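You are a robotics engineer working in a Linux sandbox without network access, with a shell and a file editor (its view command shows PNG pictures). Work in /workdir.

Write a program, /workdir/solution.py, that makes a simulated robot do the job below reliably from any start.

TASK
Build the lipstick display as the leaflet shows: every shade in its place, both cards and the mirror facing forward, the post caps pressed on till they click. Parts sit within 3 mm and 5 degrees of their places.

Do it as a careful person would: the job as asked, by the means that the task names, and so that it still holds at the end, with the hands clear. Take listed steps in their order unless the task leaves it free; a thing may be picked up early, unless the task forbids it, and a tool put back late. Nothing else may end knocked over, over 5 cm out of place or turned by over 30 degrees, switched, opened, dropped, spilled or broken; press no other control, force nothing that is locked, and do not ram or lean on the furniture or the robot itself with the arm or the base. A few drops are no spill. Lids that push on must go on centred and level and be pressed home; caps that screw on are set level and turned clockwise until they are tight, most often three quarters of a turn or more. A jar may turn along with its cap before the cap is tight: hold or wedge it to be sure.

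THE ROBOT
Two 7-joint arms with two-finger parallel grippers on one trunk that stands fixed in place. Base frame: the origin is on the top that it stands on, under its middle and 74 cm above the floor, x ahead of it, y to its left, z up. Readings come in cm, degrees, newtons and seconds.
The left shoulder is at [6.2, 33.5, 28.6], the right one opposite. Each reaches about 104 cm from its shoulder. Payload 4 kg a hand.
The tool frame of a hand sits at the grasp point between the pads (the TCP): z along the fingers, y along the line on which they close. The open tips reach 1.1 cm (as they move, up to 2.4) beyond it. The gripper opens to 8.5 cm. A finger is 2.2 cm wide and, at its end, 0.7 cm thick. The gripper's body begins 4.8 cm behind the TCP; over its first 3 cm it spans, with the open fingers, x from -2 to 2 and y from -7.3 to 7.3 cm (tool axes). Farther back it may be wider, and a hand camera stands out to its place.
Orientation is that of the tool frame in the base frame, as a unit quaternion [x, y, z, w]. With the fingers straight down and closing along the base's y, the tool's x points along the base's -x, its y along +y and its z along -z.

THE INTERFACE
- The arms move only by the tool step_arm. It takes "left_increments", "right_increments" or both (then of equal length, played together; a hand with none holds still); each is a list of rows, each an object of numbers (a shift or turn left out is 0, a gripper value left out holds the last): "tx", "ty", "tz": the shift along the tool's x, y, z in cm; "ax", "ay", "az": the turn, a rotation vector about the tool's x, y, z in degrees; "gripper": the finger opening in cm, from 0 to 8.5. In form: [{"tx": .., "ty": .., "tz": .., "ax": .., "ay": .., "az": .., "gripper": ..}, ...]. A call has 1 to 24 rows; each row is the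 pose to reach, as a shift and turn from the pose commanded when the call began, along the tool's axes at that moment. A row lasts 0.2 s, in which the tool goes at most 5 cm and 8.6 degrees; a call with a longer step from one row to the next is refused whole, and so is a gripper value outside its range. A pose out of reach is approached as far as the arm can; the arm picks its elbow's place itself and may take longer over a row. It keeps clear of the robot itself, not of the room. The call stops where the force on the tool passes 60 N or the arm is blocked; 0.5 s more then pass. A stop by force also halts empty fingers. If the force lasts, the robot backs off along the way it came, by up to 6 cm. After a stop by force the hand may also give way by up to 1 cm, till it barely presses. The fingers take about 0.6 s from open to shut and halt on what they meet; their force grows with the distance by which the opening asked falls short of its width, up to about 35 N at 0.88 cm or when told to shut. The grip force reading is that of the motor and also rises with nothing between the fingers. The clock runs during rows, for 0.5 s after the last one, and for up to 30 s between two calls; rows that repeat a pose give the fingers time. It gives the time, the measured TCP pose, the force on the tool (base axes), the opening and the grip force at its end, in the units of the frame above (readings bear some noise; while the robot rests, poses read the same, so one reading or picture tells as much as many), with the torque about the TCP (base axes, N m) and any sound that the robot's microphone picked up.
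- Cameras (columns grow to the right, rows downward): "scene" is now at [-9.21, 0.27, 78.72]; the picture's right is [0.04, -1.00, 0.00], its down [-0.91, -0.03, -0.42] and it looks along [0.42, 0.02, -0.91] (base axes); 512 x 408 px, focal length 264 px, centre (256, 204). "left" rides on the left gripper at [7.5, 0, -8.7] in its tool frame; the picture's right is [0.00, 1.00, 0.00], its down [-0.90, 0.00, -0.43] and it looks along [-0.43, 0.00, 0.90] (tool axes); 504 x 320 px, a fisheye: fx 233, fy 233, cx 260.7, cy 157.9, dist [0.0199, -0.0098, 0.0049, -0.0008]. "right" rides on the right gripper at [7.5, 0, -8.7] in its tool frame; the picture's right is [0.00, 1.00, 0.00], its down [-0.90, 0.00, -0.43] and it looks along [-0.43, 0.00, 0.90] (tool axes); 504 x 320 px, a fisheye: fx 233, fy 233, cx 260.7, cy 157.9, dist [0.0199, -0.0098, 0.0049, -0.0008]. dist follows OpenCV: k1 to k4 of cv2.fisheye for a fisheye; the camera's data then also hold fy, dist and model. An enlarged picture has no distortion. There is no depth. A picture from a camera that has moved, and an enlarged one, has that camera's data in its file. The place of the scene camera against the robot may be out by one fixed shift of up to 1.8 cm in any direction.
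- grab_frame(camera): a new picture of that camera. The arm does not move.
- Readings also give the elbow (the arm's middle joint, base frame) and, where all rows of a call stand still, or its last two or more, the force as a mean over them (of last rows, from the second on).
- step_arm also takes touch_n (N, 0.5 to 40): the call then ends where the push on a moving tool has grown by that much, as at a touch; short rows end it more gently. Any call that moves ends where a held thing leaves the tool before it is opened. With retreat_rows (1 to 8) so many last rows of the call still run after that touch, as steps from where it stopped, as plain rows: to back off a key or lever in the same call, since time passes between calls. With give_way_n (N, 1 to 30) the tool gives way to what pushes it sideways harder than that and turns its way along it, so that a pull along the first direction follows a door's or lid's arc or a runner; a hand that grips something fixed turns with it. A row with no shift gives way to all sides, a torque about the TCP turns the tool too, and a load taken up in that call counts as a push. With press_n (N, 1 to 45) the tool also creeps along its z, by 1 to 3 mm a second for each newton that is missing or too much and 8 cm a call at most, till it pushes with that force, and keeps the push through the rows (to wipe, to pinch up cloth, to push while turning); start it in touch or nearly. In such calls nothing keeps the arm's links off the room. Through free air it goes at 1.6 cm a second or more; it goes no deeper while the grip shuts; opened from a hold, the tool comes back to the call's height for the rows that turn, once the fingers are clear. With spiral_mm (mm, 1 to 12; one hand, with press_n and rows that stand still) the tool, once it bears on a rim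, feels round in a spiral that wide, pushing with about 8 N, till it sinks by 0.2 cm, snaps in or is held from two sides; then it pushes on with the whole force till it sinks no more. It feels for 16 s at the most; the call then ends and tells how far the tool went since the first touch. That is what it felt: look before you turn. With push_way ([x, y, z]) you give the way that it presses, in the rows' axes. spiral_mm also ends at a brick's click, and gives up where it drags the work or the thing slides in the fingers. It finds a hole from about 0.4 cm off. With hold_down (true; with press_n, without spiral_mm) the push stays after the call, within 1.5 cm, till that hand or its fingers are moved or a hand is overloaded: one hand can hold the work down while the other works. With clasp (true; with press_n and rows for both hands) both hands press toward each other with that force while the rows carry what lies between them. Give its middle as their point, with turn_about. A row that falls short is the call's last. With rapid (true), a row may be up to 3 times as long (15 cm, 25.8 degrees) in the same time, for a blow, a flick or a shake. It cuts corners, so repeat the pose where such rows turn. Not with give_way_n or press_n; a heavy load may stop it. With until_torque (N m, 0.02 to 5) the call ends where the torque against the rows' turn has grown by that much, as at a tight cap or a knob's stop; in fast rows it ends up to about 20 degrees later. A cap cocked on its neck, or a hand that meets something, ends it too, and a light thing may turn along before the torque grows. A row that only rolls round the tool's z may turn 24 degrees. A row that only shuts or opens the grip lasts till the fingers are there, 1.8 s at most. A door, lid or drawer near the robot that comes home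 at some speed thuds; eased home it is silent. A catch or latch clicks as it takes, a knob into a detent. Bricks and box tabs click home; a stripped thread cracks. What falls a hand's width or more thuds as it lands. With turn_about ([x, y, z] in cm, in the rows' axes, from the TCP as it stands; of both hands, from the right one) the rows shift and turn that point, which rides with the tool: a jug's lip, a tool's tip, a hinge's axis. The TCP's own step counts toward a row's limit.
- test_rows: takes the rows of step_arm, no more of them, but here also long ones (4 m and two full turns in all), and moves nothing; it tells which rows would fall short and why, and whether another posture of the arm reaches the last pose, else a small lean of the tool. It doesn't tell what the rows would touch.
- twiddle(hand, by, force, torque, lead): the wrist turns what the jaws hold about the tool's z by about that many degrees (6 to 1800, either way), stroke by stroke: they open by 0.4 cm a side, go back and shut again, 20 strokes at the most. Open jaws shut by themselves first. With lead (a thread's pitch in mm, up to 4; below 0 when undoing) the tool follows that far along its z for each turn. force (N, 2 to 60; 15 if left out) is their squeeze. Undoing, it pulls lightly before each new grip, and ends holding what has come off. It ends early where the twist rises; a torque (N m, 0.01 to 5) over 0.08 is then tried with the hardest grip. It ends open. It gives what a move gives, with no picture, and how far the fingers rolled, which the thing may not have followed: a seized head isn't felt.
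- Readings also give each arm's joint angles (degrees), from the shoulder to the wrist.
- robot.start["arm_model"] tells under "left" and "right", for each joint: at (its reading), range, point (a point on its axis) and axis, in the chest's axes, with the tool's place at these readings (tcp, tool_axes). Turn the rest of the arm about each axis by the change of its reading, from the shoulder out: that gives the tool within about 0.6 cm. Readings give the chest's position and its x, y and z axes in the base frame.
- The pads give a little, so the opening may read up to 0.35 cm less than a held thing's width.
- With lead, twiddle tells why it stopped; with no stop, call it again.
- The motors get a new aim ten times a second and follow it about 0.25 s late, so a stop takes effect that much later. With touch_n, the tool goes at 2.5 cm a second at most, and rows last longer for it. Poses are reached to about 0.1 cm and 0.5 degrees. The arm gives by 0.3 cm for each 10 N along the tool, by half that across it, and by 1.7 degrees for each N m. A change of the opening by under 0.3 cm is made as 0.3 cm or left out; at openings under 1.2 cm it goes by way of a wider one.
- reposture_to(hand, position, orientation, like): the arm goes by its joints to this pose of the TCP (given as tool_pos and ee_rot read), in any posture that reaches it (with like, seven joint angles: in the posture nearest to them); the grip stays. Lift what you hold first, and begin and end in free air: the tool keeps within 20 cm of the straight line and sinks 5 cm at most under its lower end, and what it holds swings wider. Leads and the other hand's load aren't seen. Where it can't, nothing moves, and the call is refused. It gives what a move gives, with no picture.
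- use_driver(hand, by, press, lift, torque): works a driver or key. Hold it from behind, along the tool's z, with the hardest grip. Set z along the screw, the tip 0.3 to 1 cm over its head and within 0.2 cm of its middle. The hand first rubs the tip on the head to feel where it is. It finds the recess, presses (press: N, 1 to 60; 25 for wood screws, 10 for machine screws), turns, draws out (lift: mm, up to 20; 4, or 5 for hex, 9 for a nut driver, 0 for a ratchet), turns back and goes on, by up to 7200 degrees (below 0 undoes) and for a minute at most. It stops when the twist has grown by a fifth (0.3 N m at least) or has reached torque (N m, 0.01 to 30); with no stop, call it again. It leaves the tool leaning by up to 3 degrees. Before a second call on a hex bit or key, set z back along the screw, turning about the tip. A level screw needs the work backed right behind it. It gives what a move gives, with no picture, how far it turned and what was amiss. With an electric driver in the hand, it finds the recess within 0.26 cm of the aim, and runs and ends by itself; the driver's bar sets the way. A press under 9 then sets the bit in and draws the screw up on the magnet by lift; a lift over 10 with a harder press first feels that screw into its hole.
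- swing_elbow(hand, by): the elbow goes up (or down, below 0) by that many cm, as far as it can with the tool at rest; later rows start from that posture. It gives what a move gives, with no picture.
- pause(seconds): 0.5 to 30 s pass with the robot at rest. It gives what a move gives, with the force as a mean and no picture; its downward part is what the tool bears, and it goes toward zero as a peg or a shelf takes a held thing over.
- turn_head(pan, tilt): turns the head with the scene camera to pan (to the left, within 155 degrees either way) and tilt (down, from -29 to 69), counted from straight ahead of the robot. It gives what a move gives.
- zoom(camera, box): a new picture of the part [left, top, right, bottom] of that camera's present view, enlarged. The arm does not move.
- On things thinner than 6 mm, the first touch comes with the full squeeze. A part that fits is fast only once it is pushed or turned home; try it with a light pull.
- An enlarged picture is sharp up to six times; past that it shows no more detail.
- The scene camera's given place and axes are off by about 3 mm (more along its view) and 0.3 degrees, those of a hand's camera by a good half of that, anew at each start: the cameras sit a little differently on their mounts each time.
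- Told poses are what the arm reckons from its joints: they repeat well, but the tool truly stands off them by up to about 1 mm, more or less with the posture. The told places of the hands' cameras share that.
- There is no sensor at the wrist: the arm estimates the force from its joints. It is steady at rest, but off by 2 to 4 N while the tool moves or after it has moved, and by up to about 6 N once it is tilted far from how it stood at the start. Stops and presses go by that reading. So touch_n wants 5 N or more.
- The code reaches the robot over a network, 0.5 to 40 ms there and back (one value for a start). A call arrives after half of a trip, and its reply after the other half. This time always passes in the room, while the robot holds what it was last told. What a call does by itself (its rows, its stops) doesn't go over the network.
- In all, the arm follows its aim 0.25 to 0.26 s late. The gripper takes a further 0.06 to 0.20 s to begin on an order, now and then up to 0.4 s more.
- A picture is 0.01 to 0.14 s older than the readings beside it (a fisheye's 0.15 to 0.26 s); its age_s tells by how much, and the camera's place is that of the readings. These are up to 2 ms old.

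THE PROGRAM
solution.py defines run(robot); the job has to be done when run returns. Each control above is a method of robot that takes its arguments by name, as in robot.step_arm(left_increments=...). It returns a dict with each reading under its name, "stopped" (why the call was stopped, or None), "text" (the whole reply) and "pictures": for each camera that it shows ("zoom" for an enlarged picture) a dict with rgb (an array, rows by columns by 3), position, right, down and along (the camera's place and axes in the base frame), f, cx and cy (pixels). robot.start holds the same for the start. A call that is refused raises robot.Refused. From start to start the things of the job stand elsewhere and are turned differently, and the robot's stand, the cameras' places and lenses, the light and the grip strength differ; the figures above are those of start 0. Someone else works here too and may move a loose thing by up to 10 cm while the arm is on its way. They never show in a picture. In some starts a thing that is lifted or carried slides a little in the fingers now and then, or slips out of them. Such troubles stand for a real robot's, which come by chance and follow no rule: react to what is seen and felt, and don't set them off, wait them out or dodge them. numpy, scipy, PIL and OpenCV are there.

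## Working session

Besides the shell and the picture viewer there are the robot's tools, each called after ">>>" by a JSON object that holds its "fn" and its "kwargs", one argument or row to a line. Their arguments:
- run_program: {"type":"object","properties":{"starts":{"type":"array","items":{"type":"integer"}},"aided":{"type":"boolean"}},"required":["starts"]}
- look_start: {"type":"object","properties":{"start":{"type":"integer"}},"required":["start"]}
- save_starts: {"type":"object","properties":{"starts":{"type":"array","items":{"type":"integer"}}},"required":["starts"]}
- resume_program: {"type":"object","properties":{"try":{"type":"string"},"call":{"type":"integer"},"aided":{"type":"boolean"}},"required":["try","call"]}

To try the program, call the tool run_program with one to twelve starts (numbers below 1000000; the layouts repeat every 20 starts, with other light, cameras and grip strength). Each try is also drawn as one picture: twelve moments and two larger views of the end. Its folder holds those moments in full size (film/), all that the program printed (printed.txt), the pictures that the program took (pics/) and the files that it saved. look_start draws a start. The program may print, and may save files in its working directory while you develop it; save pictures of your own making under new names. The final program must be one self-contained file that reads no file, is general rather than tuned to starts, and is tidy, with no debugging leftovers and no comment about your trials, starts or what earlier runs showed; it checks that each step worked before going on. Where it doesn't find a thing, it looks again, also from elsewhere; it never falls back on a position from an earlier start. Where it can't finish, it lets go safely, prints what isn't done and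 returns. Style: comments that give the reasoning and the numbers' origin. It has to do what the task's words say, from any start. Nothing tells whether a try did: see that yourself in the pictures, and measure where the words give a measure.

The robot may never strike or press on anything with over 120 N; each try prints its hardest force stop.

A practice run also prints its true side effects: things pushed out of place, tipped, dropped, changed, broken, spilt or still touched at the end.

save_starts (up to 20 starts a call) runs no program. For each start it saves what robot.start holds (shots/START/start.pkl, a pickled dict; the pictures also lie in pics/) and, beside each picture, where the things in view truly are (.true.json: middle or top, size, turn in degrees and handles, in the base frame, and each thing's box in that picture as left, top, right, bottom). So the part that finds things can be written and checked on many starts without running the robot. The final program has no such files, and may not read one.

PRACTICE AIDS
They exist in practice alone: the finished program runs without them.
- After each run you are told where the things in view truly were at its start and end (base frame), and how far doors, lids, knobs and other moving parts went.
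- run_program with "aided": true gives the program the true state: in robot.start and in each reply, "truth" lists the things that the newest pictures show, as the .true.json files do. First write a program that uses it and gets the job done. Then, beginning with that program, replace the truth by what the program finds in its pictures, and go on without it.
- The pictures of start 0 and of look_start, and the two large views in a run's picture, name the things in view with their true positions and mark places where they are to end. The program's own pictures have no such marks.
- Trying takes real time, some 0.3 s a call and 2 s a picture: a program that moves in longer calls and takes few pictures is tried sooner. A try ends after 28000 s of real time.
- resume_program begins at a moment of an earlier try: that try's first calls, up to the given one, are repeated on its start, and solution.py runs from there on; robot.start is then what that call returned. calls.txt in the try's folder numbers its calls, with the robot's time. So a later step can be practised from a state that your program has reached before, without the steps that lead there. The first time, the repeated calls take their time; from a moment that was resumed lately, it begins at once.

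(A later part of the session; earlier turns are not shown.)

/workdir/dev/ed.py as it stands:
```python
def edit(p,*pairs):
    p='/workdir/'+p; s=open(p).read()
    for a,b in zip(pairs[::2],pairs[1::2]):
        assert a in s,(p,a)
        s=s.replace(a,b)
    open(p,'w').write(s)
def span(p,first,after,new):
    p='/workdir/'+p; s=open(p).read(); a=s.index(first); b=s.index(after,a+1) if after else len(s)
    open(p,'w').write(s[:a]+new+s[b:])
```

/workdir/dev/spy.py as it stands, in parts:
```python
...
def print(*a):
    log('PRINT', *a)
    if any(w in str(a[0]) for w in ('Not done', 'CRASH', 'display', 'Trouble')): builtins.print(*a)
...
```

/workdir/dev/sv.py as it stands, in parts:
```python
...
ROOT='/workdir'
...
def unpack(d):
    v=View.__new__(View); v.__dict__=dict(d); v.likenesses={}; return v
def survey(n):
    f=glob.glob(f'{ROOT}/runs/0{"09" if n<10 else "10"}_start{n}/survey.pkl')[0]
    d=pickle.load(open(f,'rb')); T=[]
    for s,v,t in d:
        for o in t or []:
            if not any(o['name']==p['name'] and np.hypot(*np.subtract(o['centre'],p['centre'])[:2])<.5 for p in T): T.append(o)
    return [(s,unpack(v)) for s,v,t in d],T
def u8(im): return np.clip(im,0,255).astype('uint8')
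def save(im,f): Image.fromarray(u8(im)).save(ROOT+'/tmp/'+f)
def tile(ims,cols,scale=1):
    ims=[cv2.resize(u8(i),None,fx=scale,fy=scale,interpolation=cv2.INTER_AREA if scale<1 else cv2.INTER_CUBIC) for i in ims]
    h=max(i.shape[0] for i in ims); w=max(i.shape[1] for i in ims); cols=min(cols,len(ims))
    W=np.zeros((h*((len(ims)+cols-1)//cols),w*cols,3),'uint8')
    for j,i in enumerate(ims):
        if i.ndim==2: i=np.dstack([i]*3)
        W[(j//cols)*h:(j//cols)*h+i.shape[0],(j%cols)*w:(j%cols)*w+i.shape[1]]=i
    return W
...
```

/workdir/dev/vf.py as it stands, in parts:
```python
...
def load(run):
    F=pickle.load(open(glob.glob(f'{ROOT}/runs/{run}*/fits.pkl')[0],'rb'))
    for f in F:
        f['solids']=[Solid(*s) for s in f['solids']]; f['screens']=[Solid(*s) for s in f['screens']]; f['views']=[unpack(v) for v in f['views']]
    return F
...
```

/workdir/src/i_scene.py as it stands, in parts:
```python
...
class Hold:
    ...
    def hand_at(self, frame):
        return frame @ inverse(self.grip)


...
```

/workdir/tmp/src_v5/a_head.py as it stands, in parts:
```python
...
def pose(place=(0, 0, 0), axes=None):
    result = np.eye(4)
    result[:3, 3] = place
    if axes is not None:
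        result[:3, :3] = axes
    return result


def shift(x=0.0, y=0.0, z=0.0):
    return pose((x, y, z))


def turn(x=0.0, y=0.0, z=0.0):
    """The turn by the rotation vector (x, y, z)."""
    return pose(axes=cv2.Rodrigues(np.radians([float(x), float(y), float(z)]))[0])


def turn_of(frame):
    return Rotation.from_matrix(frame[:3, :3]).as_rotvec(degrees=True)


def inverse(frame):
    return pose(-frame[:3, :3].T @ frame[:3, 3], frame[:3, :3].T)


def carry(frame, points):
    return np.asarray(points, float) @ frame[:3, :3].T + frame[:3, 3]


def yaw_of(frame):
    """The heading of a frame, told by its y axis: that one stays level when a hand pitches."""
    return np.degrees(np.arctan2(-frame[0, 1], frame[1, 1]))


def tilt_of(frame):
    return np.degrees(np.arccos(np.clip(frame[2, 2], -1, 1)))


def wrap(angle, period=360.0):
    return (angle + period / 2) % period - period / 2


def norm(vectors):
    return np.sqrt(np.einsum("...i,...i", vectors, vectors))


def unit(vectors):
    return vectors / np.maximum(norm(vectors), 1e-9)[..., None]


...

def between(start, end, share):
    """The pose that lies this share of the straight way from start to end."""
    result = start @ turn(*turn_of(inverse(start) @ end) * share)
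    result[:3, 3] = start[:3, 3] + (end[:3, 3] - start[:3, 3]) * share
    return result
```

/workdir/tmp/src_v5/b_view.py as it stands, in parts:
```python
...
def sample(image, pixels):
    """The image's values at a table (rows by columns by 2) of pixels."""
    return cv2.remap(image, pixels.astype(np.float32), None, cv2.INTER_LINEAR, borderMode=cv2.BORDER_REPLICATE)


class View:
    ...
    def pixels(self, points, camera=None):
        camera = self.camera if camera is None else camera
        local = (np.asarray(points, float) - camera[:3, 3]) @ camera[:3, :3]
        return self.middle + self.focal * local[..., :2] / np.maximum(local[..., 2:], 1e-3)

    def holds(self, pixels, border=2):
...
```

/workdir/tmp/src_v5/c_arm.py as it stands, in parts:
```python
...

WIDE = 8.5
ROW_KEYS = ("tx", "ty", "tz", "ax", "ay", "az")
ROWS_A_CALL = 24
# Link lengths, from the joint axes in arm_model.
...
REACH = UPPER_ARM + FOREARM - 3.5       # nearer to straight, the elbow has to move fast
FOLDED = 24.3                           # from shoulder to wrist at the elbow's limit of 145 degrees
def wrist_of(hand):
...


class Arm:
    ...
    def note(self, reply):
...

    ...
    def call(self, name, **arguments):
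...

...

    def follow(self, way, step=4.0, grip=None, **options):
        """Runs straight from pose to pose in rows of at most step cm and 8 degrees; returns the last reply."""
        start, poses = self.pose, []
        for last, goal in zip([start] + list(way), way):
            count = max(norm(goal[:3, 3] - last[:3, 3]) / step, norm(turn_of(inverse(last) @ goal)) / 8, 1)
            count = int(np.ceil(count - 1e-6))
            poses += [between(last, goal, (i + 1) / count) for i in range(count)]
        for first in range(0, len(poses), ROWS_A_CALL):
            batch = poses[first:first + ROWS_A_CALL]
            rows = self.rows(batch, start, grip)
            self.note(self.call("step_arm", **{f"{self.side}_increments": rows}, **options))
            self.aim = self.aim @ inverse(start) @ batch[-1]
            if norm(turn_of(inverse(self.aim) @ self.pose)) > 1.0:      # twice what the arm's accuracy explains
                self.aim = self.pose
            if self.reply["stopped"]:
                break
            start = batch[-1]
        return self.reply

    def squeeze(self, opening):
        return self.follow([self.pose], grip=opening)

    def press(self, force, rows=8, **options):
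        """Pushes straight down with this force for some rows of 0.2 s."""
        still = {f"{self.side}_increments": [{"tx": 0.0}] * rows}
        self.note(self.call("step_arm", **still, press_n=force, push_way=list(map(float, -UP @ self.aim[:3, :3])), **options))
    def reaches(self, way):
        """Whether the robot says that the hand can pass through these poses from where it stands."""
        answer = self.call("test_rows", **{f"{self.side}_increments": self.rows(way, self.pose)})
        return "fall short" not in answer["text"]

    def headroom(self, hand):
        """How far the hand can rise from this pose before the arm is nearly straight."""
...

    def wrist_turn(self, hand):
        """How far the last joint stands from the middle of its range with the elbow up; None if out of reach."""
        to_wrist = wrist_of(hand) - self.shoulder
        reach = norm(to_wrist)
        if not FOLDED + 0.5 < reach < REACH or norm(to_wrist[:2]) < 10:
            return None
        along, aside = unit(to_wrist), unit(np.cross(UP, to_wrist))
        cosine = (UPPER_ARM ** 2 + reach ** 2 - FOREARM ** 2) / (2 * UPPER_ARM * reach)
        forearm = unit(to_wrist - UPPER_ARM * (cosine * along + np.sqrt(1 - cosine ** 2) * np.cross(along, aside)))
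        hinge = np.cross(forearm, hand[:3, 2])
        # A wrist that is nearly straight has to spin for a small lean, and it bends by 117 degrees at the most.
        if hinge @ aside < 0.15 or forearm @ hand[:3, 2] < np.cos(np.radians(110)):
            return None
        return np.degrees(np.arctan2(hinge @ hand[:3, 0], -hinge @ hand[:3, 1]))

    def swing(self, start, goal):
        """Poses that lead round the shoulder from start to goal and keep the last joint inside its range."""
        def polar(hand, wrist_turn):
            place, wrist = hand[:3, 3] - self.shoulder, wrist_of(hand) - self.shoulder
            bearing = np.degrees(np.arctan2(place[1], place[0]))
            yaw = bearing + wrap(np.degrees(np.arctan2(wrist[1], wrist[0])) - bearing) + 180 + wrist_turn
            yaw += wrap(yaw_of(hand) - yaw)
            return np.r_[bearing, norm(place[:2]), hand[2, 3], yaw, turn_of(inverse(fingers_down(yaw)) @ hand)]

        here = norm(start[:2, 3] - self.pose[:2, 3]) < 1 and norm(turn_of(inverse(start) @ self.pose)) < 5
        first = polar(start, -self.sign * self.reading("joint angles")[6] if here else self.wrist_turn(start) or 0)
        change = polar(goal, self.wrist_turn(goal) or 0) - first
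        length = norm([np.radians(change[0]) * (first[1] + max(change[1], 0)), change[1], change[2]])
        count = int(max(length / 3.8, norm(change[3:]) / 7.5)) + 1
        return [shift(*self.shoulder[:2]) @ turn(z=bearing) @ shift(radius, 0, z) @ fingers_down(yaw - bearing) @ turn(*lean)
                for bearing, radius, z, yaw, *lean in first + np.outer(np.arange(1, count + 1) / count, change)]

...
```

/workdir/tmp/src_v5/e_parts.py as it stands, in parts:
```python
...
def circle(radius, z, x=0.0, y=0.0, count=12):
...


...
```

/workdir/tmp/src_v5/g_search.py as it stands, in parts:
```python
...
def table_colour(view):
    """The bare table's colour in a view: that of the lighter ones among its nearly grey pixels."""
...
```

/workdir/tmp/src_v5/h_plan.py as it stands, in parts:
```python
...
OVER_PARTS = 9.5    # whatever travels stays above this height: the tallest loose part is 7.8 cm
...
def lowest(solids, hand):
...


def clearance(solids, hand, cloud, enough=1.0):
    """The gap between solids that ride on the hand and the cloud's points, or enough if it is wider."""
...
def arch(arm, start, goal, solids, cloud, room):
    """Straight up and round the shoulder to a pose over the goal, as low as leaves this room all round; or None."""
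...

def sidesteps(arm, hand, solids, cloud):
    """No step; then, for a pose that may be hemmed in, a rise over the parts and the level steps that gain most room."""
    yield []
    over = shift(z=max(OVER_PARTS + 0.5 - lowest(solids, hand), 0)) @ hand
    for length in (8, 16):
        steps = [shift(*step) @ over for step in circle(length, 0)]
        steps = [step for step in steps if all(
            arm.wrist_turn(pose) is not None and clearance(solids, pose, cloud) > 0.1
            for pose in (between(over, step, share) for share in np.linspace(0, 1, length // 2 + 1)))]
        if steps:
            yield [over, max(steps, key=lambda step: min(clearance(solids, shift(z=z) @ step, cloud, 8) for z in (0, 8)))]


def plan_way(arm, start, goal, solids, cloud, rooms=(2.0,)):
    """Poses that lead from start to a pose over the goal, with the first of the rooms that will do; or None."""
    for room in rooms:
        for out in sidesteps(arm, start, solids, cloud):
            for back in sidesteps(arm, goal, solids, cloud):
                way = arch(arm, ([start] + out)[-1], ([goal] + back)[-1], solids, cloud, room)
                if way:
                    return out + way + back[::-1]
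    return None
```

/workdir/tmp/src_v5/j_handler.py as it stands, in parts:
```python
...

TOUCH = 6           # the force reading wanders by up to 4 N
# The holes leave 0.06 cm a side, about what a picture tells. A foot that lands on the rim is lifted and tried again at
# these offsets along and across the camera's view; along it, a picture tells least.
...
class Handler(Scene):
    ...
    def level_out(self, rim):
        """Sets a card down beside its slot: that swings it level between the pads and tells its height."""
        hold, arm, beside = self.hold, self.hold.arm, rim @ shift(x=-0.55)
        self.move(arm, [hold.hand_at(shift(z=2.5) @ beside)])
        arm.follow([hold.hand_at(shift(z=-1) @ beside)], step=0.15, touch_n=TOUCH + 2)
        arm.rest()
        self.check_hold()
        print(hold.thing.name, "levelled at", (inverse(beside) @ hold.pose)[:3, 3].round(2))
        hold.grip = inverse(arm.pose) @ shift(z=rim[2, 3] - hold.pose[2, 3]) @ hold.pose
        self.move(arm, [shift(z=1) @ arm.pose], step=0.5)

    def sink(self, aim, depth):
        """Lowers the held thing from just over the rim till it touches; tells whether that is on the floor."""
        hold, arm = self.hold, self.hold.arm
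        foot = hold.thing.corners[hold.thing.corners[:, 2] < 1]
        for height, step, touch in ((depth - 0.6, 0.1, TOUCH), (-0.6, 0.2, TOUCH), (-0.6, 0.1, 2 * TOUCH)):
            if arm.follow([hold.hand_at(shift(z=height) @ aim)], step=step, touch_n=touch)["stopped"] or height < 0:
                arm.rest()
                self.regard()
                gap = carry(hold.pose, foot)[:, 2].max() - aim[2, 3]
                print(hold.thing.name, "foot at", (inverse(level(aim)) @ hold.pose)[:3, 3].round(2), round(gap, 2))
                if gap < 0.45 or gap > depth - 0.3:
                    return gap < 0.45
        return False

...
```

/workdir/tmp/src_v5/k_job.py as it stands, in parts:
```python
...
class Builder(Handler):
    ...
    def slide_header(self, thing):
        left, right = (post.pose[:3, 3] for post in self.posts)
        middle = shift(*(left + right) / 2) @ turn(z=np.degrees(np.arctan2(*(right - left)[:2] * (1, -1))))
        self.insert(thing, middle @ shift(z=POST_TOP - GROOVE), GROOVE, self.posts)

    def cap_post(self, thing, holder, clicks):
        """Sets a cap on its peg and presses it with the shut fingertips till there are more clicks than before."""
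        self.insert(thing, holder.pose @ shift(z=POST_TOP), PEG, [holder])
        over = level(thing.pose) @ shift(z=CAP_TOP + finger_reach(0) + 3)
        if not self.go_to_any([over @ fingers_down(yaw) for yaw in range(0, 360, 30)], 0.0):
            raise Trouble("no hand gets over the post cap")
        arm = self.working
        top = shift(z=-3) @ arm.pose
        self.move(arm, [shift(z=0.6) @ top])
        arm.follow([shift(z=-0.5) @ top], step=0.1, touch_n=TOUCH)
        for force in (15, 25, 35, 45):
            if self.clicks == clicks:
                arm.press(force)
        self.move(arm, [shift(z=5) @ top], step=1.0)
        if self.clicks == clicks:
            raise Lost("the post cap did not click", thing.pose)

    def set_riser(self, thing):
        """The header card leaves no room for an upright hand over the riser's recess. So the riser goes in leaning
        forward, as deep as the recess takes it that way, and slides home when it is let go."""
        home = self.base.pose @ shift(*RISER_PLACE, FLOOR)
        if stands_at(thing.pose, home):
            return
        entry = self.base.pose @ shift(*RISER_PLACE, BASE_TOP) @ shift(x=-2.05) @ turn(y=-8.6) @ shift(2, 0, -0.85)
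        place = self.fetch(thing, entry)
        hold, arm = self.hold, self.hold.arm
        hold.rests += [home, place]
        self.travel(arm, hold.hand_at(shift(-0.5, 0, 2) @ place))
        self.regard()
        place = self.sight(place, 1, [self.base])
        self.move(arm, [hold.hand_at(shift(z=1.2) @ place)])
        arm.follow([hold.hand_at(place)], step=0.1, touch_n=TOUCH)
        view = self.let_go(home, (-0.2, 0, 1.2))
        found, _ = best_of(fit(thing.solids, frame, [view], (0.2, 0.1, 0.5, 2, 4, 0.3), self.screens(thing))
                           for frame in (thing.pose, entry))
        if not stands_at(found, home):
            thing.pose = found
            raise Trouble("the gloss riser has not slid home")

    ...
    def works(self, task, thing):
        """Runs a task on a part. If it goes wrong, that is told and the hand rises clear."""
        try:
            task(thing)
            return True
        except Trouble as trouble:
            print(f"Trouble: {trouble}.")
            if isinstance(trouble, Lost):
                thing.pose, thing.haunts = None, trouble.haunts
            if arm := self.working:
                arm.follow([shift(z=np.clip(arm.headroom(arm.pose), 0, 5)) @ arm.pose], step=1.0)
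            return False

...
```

View /workdir/tmp/a.png

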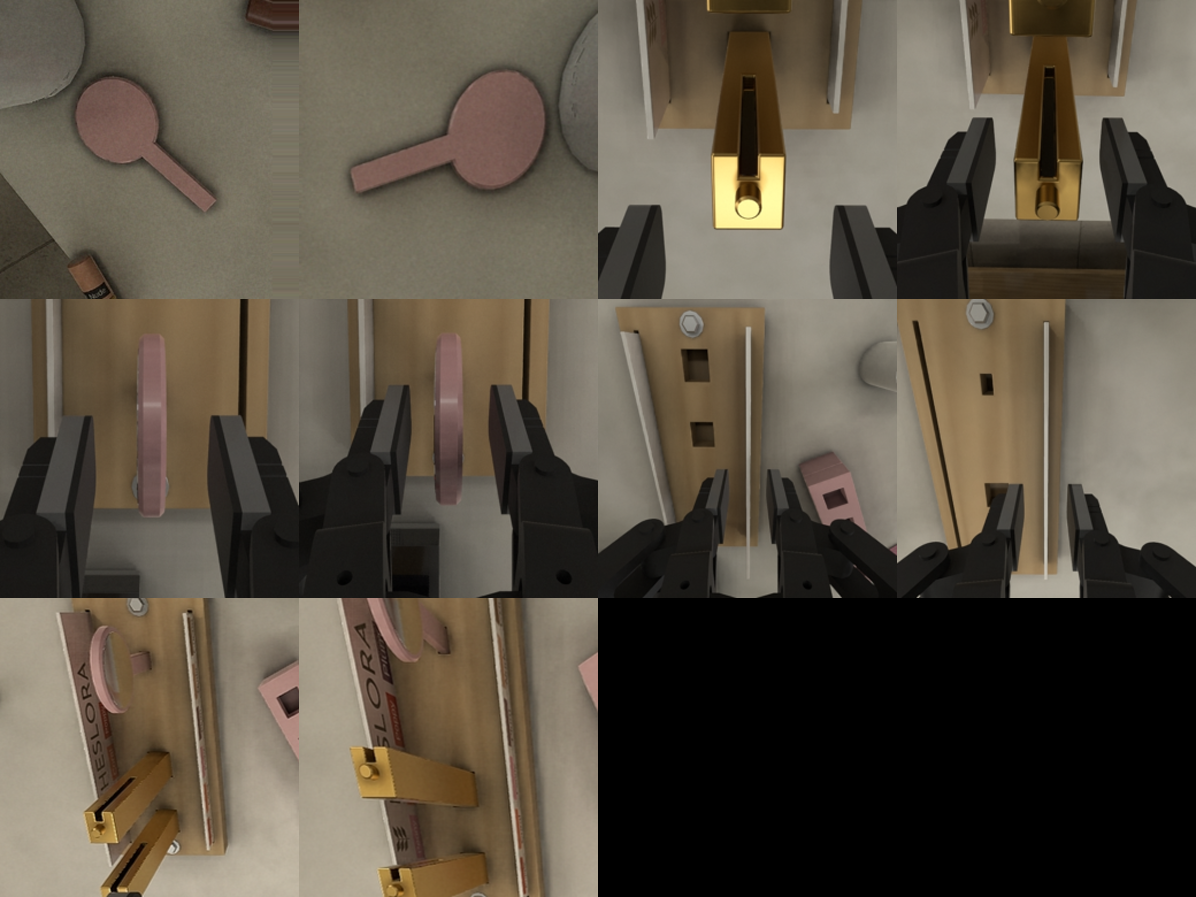

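```bash
cd /workdir/dev; python3 - <<'E'
from ed import *
edit('src/a_head.py',
'''def between(start, end, share):''',
'''def rows_apart(start, end, step=4.0):
    """How many rows of step cm and 8 degrees lie between two poses; the robot takes up to 5 cm and 8.6 degrees."""
    return max(norm(end[:3, 3] - start[:3, 3]) / step, norm(turn_of(inverse(start) @ end)) / 8)


def between(start, end, share):''')
span('src/c_arm.py','    def follow(self','    def squeeze',
'''    def follow(self, way, step=4.0, grip=None, **options):
        """Runs straight from pose to pose in rows of at most step cm; returns why it ended early, or None."""
        start, poses = self.pose, []
        for last, goal in zip([start] + list(way), way):
            count = max(int(np.ceil(rows_apart(last, goal, step) - 1e-6)), 1)
            poses += [between(last, goal, (i + 1) / count) for i in range(count)]
        for first in range(0, len(poses), ROWS_A_CALL):
            batch = poses[first:first + ROWS_A_CALL]
            rows = self.rows(batch, start, grip)
            self.note(self.call("step_arm", **{f"{self.side}_increments": rows}, **options))
            self.aim = self.aim @ inverse(start) @ batch[-1]
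            if norm(turn_of(inverse(self.aim) @ self.pose)) > 1.0:      # twice what the arm's accuracy explains
                self.aim = self.pose
            if "out of reach" in self.reply["text"]:
                return "out of reach"
            if self.reply["stopped"]:
                return self.reply["stopped"]
            start = batch[-1]
        return None

    def touch(self, goal, step=0.1, force=TOUCH):
        """Goes toward the goal till it meets something; tells whether it did."""
        return "force" in (self.follow([goal], step=step, touch_n=force) or "")

''')
edit('src/c_arm.py',
'''        return self.follow([self.pose], grip=opening)''','''        self.follow([self.pose], grip=opening)''',
'''WIDE = 8.5
''','''WIDE = 8.5
TOUCH = 6       # the force reading wanders by up to 4 N
''',
'''        """Whether the robot says that the hand can pass through these poses from where it stands."""
''','''        """Whether the robot says that the hand can pass through these poses from where it stands."""
        way = [self.pose] + list(way)
        while len(way) > ROWS_A_CALL + 1:       # the poses that lie closest together are left out first
            del way[1 + np.argmin([rows_apart(*pair) for pair in zip(way, way[2:])])]
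''',
'self.rows(way, self.pose)})','self.rows(way[1:], way[0])})',
'''        if not FOLDED + 0.5 < reach < REACH or norm(to_wrist[:2]) < 10:
''','''        # The first joint ends 5 degrees short of straight back, so the wrist has to keep 12 degrees from there.
        if not FOLDED + 0.5 < reach < REACH or norm(to_wrist[:2]) < 10 or abs(bearing_of(to_wrist)) > 168:
''',
'''            place, wrist = hand[:3, 3] - self.shoulder, wrist_of(hand) - self.shoulder
            bearing = np.degrees(np.arctan2(place[1], place[0]))
            yaw = bearing + wrap(np.degrees(np.arctan2(wrist[1], wrist[0])) - bearing) + 180 + wrist_turn
            yaw += wrap(yaw_of(hand) - yaw)
''','''            place, first_joint = hand[:3, 3] - self.shoulder, bearing_of(wrist_of(hand) - self.shoulder)
            bearing, yaw = first_joint, first_joint + 180 + wrist_turn
            bearing, yaw = bearing + wrap(bearing_of(place) - bearing), yaw + wrap(yaw_of(hand) - yaw)
''',
'''keep the last joint inside its range''','''keep the first and last joint in range''')
edit('src/a_head.py',
'''def tilt_of(frame):''','''def bearing_of(way):
    return np.degrees(np.arctan2(way[1], way[0]))


def tilt_of(frame):''')
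edit('src/k_job.py',
"turn(z=np.degrees(np.arctan2(*(right - left)[:2] * (1, -1))))","turn(z=bearing_of(left - right) - 90)",
"        arm.follow([shift(z=-0.5) @ top], step=0.1, touch_n=TOUCH)","        arm.touch(shift(z=-0.5) @ top)",
"        arm.follow([hold.hand_at(place)], step=0.1, touch_n=TOUCH)","        arm.touch(hold.hand_at(place))",
"""            if arm := self.working:
                arm.follow([shift(z=np.clip(arm.headroom(arm.pose), 0, 5)) @ arm.pose], step=1.0)
""","""            if (arm := self.working) and arm.pose[2, 3] < 2 * OVER_PARTS:
                arm.follow([shift(z=np.clip(arm.headroom(arm.pose), 0, 5)) @ arm.pose], step=1.0)
""")
edit('src/j_handler.py',
"TOUCH = 6           # the force reading wanders by up to 4 N\n","",
"        arm.follow([hold.hand_at(shift(z=-1) @ beside)], step=0.15, touch_n=TOUCH + 2)","        arm.touch(hold.hand_at(shift(z=-1) @ beside), 0.15, TOUCH + 2)",
"""            if arm.follow([hold.hand_at(shift(z=height) @ aim)], step=step, touch_n=touch)["stopped"] or height < 0:
""","""            if arm.touch(hold.hand_at(shift(z=height) @ aim), step, touch) or height < 0 or arm.reply["stopped"]:
""")
span('src/h_plan.py','def plan_way(',None,
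'''def ways(arm, start, goal, solids, cloud, rooms=(2.0, 1.3, 0.7)):
    """Lists of poses that lead from start to a pose over the goal, the roomiest and plainest first."""
    outs, backs = (lru_cache(partial(sidestep, arm, hand, solids, cloud)) for hand in (start, goal))
    for room, out, back in itertools.product(rooms, (0, 8, 16), (0, 8, 16)):
        if outs(out) is not None and backs(back) is not None:
            way = arch(arm, ([start] + outs(out))[-1], ([goal] + backs(back))[-1], solids, cloud, room)
            if way:
                yield outs(out) + way + backs(back)[::-1]
''')
span('src/h_plan.py','def sidesteps(','def ways(',
'''def sidestep(arm, hand, solids, cloud, length):
    """For a pose that may be hemmed in: a rise over the parts and the level step that gains most room; or None."""
    if not length:
        return []
    over = shift(z=max(OVER_PARTS + 0.5 - lowest(solids, hand), 0)) @ hand
    steps = [shift(*step) @ over for step in circle(length, 0)]
    steps = [step for step in steps if all(
        arm.wrist_turn(frame) is not None and clearance(solids, frame, cloud) > 0.1
        for frame in (between(over, step, share) for share in np.linspace(0, 1, length // 2 + 1)))]
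    rooms = [min(clearance(solids, shift(z=z) @ step, cloud, 8) for z in (0, 8)) for step in steps]
    return [over, steps[np.argmax(rooms)]] if steps else None


''')
E
cd ..; grep -h "stopped in" runs/022_start0/calls.txt runs/022_start0/log.txt | head -2 | cut -c1-200; grep -n "gloss" -m3 runs/022_start0/log.txt | cut -c1-100; cd dev; rm -f ../tmp/a.png; cat > v1.py <<'E'
from sv import *
F=pickle.load(open(f'{ROOT}/runs/022_start0/fits.pkl','rb'))
ims=[]
def face(v,frame,T,u0,u1,w0,w1,res=.02):
    us=np.arange(u0,u1,res); ws=np.arange(w1,w0,-res); U,W=np.meshgrid(us,ws)
    im=cv2.remap(v.rgb,v.pixels(carry(frame@T,np.stack([0*U,-U,W],-1))).astype('float32'),None,cv2.INTER_CUBIC)
    return u8(255*(im/255)**.7)
for f in F:
    if 'gloss' in f['name'] and 'riser' not in f['name'] and f['T'] is not None:
        v=unpack(f['views'][0]); e=carry(inverse(f['T']),v.eye)-(0,0,3.5)
        for k in range(4):
            n=carry(turn(z=90*k),(-1,0,0)); c=unit(e)@n
            if c>.25: ims.append((k,c,f['name'],face(v,f['T'],turn(z=90*k)@shift(x=-.95),-1.2,1.2,0,8)))
print([(k,round(c,2),n) for k,c,n,_ in ims])
sel=[]
for k in range(4): sel+=[i[3] for i in sorted([i for i in ims if i[0]==k],key=lambda i:-i[1])[:(5 if k==0 else 1)]]
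f=[f for f in F if f['name']=='post' and f['who']=='take'][0]; sel.append(face(unpack(f['views'][0]),f['T'],turn(z=90)@shift(x=-1.205),-1.2,1.2,8,16))
save(tile(sel,10),'a.png')
E
python3 v1.py
```

```text
[285 304s]  step l 15 {'touch_n': 6} pos [39.27 10.3  16.13] F [-0.5  1.3  2.1] w 1.99 34.7 | stopped in row 15 (left hand): TOUCH 
[326 352s]  step l 10 {'touch_n': 6} pos [ 39.23 -12.13  18.94] F [-0.9  0.6 -0.4] w 1.99 34.6 | stopped in row 8 (left hand): TOUCH 
4:[250 245s]  fit#1 spot gloss riser d [-0.12  0.39  0.  ] [ 0.    0.   -1.86] q 0.95 TRUE gap [0.02
5:[250 245s]  fit#2 spot pink gloss d [-0.01 -0.04  0.  ] [0.   0.   9.97] q 0.73 TRUE gap [0.11 0.0
6:[250 245s]  fit#3 spot orange gloss d [ 0.04 -0.08  0.  ] [ 0.    0.   -3.01] q 0.75 TRUE gap [ 0.
[(0, np.float64(0.3), 'orange gloss'), (2, np.float64(0.39), 'pink gloss'), (2, np.float64(0.49), 'pink gloss'), (2, np.float64(0.5), 'pink gloss'), (2, np.float64(0.5), 'pink gloss'), (2, np.float64(0.5), 'pink gloss'), (2, np.float64(0.5), 'pink gloss'), (2, np.float64(0.5), 'pink gloss'), (2, np.float64(0.5), 'pink gloss'), (2, np.float64(0.5), 'pink gloss'), (2, np.float64(0.49), 'pink gloss'), (2, np.float64(0.49), 'pink gloss'), (2, np.float64(0.49), 'pink gloss'), (2, np.float64(0.35), 'pink gloss'), (2, np.float64(0.39), 'orange gloss'), (2, np.float64(0.49), 'orange gloss'), (2, np.float64(0.5), 'orange gloss'), (2, np.float64(0.5), 'orange gloss'), (2, np.float64(0.5), 'orange gloss'), (2, np.float64(0.5), 'orange gloss'), (2, np.float64(0.5), 'orange gloss'), (2, np.float64(0.5), 'orange gloss'), (2, np.float64(0.5), 'orange gloss'), (2, np.float64(0.49), 'orange gloss'), (2, np.float64(0.49), 'orange gloss'), (2, np.float64(0.49), 'orange gloss'), (2, np.float64(0.35), 'orange gloss'), (2, np.float64(0.39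), 'red gloss'), (2, np.float64(0.5), 'red gloss'), (2, np.float64(0.49), 'red gloss'), (2, np.float64(0.49), 'red gloss'), (2, np.float64(0.48), 'red gloss'), (2, np.float64(0.48), 'red gloss'), (2, np.float64(0.49), 'red gloss'), (2, np.float64(0.49), 'red gloss'), (2, np.float64(0.49), 'red gloss'), (2, np.float64(0.49), 'red gloss'), (2, np.float64(0.48), 'red gloss'), (2, np.float64(0.48), 'red gloss'), (2, np.float64(0.35), 'red gloss'), (2, np.float64(0.39), 'purple gloss'), (2, np.float64(0.49), 'purple gloss'), (2, np.float64(0.49), 'purple gloss'), (2, np.float64(0.5), 'purple gloss'), (2, np.float64(0.5), 'purple gloss'), (2, np.float64(0.5), 'purple gloss'), (2, np.float64(0.5), 'purple gloss'), (2, np.float64(0.5), 'purple gloss'), (2, np.float64(0.5), 'purple gloss'), (2, np.float64(0.49), 'purple gloss'), (2, np.float64(0.49), 'purple gloss'), (2, np.float64(0.49), 'purple gloss'), (2, np.float64(0.36), 'purple gloss')]
```

View /workdir/tmp/a.png

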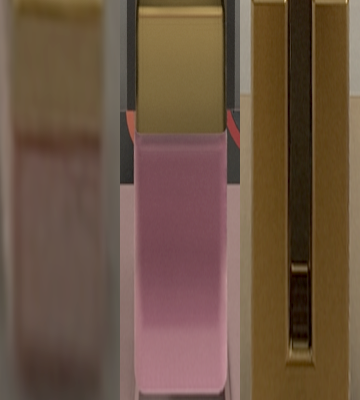

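```bash
cd /workdir/dev; rm -f ../tmp/a.png; cat > v1.py <<'E'
from sv import *
def face(v,frame,T,u0,u1,w0,w1,res=.025):
    us=np.arange(u0,u1,res); ws=np.arange(w1,w0,-res); U,W=np.meshgrid(us,ws)
    im=cv2.remap(v.rgb,v.pixels(carry(frame@T,np.stack([0*U,-U,W],-1))).astype('float32'),None,cv2.INTER_CUBIC)
    return u8(255*(im/255)**.7)
ims=[]
for r in glob.glob(f'{ROOT}/runs/02[012]_start*/fits.pkl'):
  for f in pickle.load(open(r,'rb')):
    if 'gloss' in f['name'] and 'riser' not in f['name'] and f['T'] is not None and f['who'] in('take','let_go') and f['q']>.6:
        v=unpack(f['views'][0]); e=carry(inverse(f['T']),v.eye)-(0,0,3.5)
        for k in range(4) if tilt_of(f['T'])>45 else (0,):
            n=carry(turn(z=90*k),(-1,0,0)); c=unit(e)@n
            if c>.3: ims.append((c,f['name'],face(v,f['T'],turn(z=90*k)@shift(x=-.95),-1.2,1.2,0,8)))
ims.sort(key=lambda i:-i[0]); print(len(ims))
sel=ims[:12:2]+[i for i in ims if i[0]<.55][:18:3]
save(tile([i[2] for i in sel],12),'a.png')
E
python3 v1.py
```

```text
15
```

View /workdir/tmp/a.png

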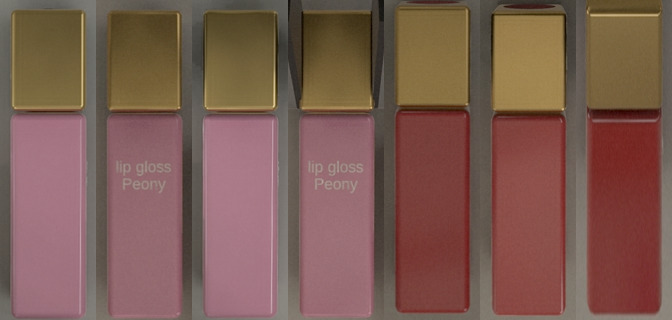

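```bash
cd /workdir/dev; rm -f ../tmp/a.png; cat > v1.py <<'E'
from sv import *
def face(v,F,u0,u1,w0,w1,res=.025):
    us=np.arange(u0,u1,res); ws=np.arange(w1,w0,-res); U,W=np.meshgrid(us,ws)
    return u8(255*(cv2.remap(v.rgb,v.pixels(carry(F,np.stack([0*U,-U,W],-1))).astype('float32'),None,cv2.INTER_CUBIC)/255)**.7)
ims=[];C=[];Wd=[]
for n in range(20):
    big=pickle.load(open(f'{ROOT}/tmp/big{n}.pkl','rb')); V=[v for s,v in survey(n)[0]]
    M=big['rack']@shift(0,-7,.5)
    for v in V:
        c=carry(M,(0,0,9.2)); k=unit(v.eye-c)@(-1,0,0)
        if v.holds(v.pixels(c),25): ims.append((k,face(v,M@shift(x=-.4*np.sign(k)),-3.5,3.5,5.7,12.7)))
        t=table_colour(v)
        for P,L in ((carry(big['rack']@shift(0,8.5,.5),[(.7,.7,16),(-.7,.7,16)]),C),(carry(big['rack'],[(2.5,-3,2.3),(2.5,-11,2.3)]),Wd)):
            p=v.pixels(P)
            if v.holds(p,5).all():
                rgb=sample(v.rgb,p[None])[0].mean(0)/t; l=rgb.max()+.02; L.append([l,*(rgb[::2]-rgb[1])/l])
for L in (C,Wd): print(len(L),np.percentile(L,(5,25,50,75,95),axis=0).T.round(2).tolist())
ims.sort(key=lambda i:-i[0]); print([round(i[0],2) for i in ims[:4]])
save(tile([i[1] for i in ims[:3]+ims[-1:]],4),'a.png')
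print({o['name'] for d in pickle.load(open(f'{ROOT}/runs/019_start2/drop.pkl','rb')) for o in d.get('truth',[])})
E
python3 v1.py
```

```text
39 [[0.37, 0.81, 0.96, 1.05, 1.52], [-0.02, 0.04, 0.16, 0.17, 0.19], [-0.37, -0.36, -0.34, -0.27, 0.01]]
52 [[0.65, 0.69, 0.75, 0.79, 0.9], [0.14, 0.15, 0.16, 0.16, 0.18], [-0.22, -0.21, -0.2, -0.17, -0.06]]
[np.float64(0.38), np.float64(0.37), np.float64(0.37), np.float64(0.37)]
{'header card', 'gloss riser', 'shade strip', 'wand pot', 'beige tester lipstick', 'orange tester gloss', 'pink tester gloss', 'purple tester lipstick', 'round mirror', 'red tester gloss', 'grooved post', 'red tester lipstick', 'brown tester lipstick', 'pink tester lipstick', 'orange tester lipstick'}
```

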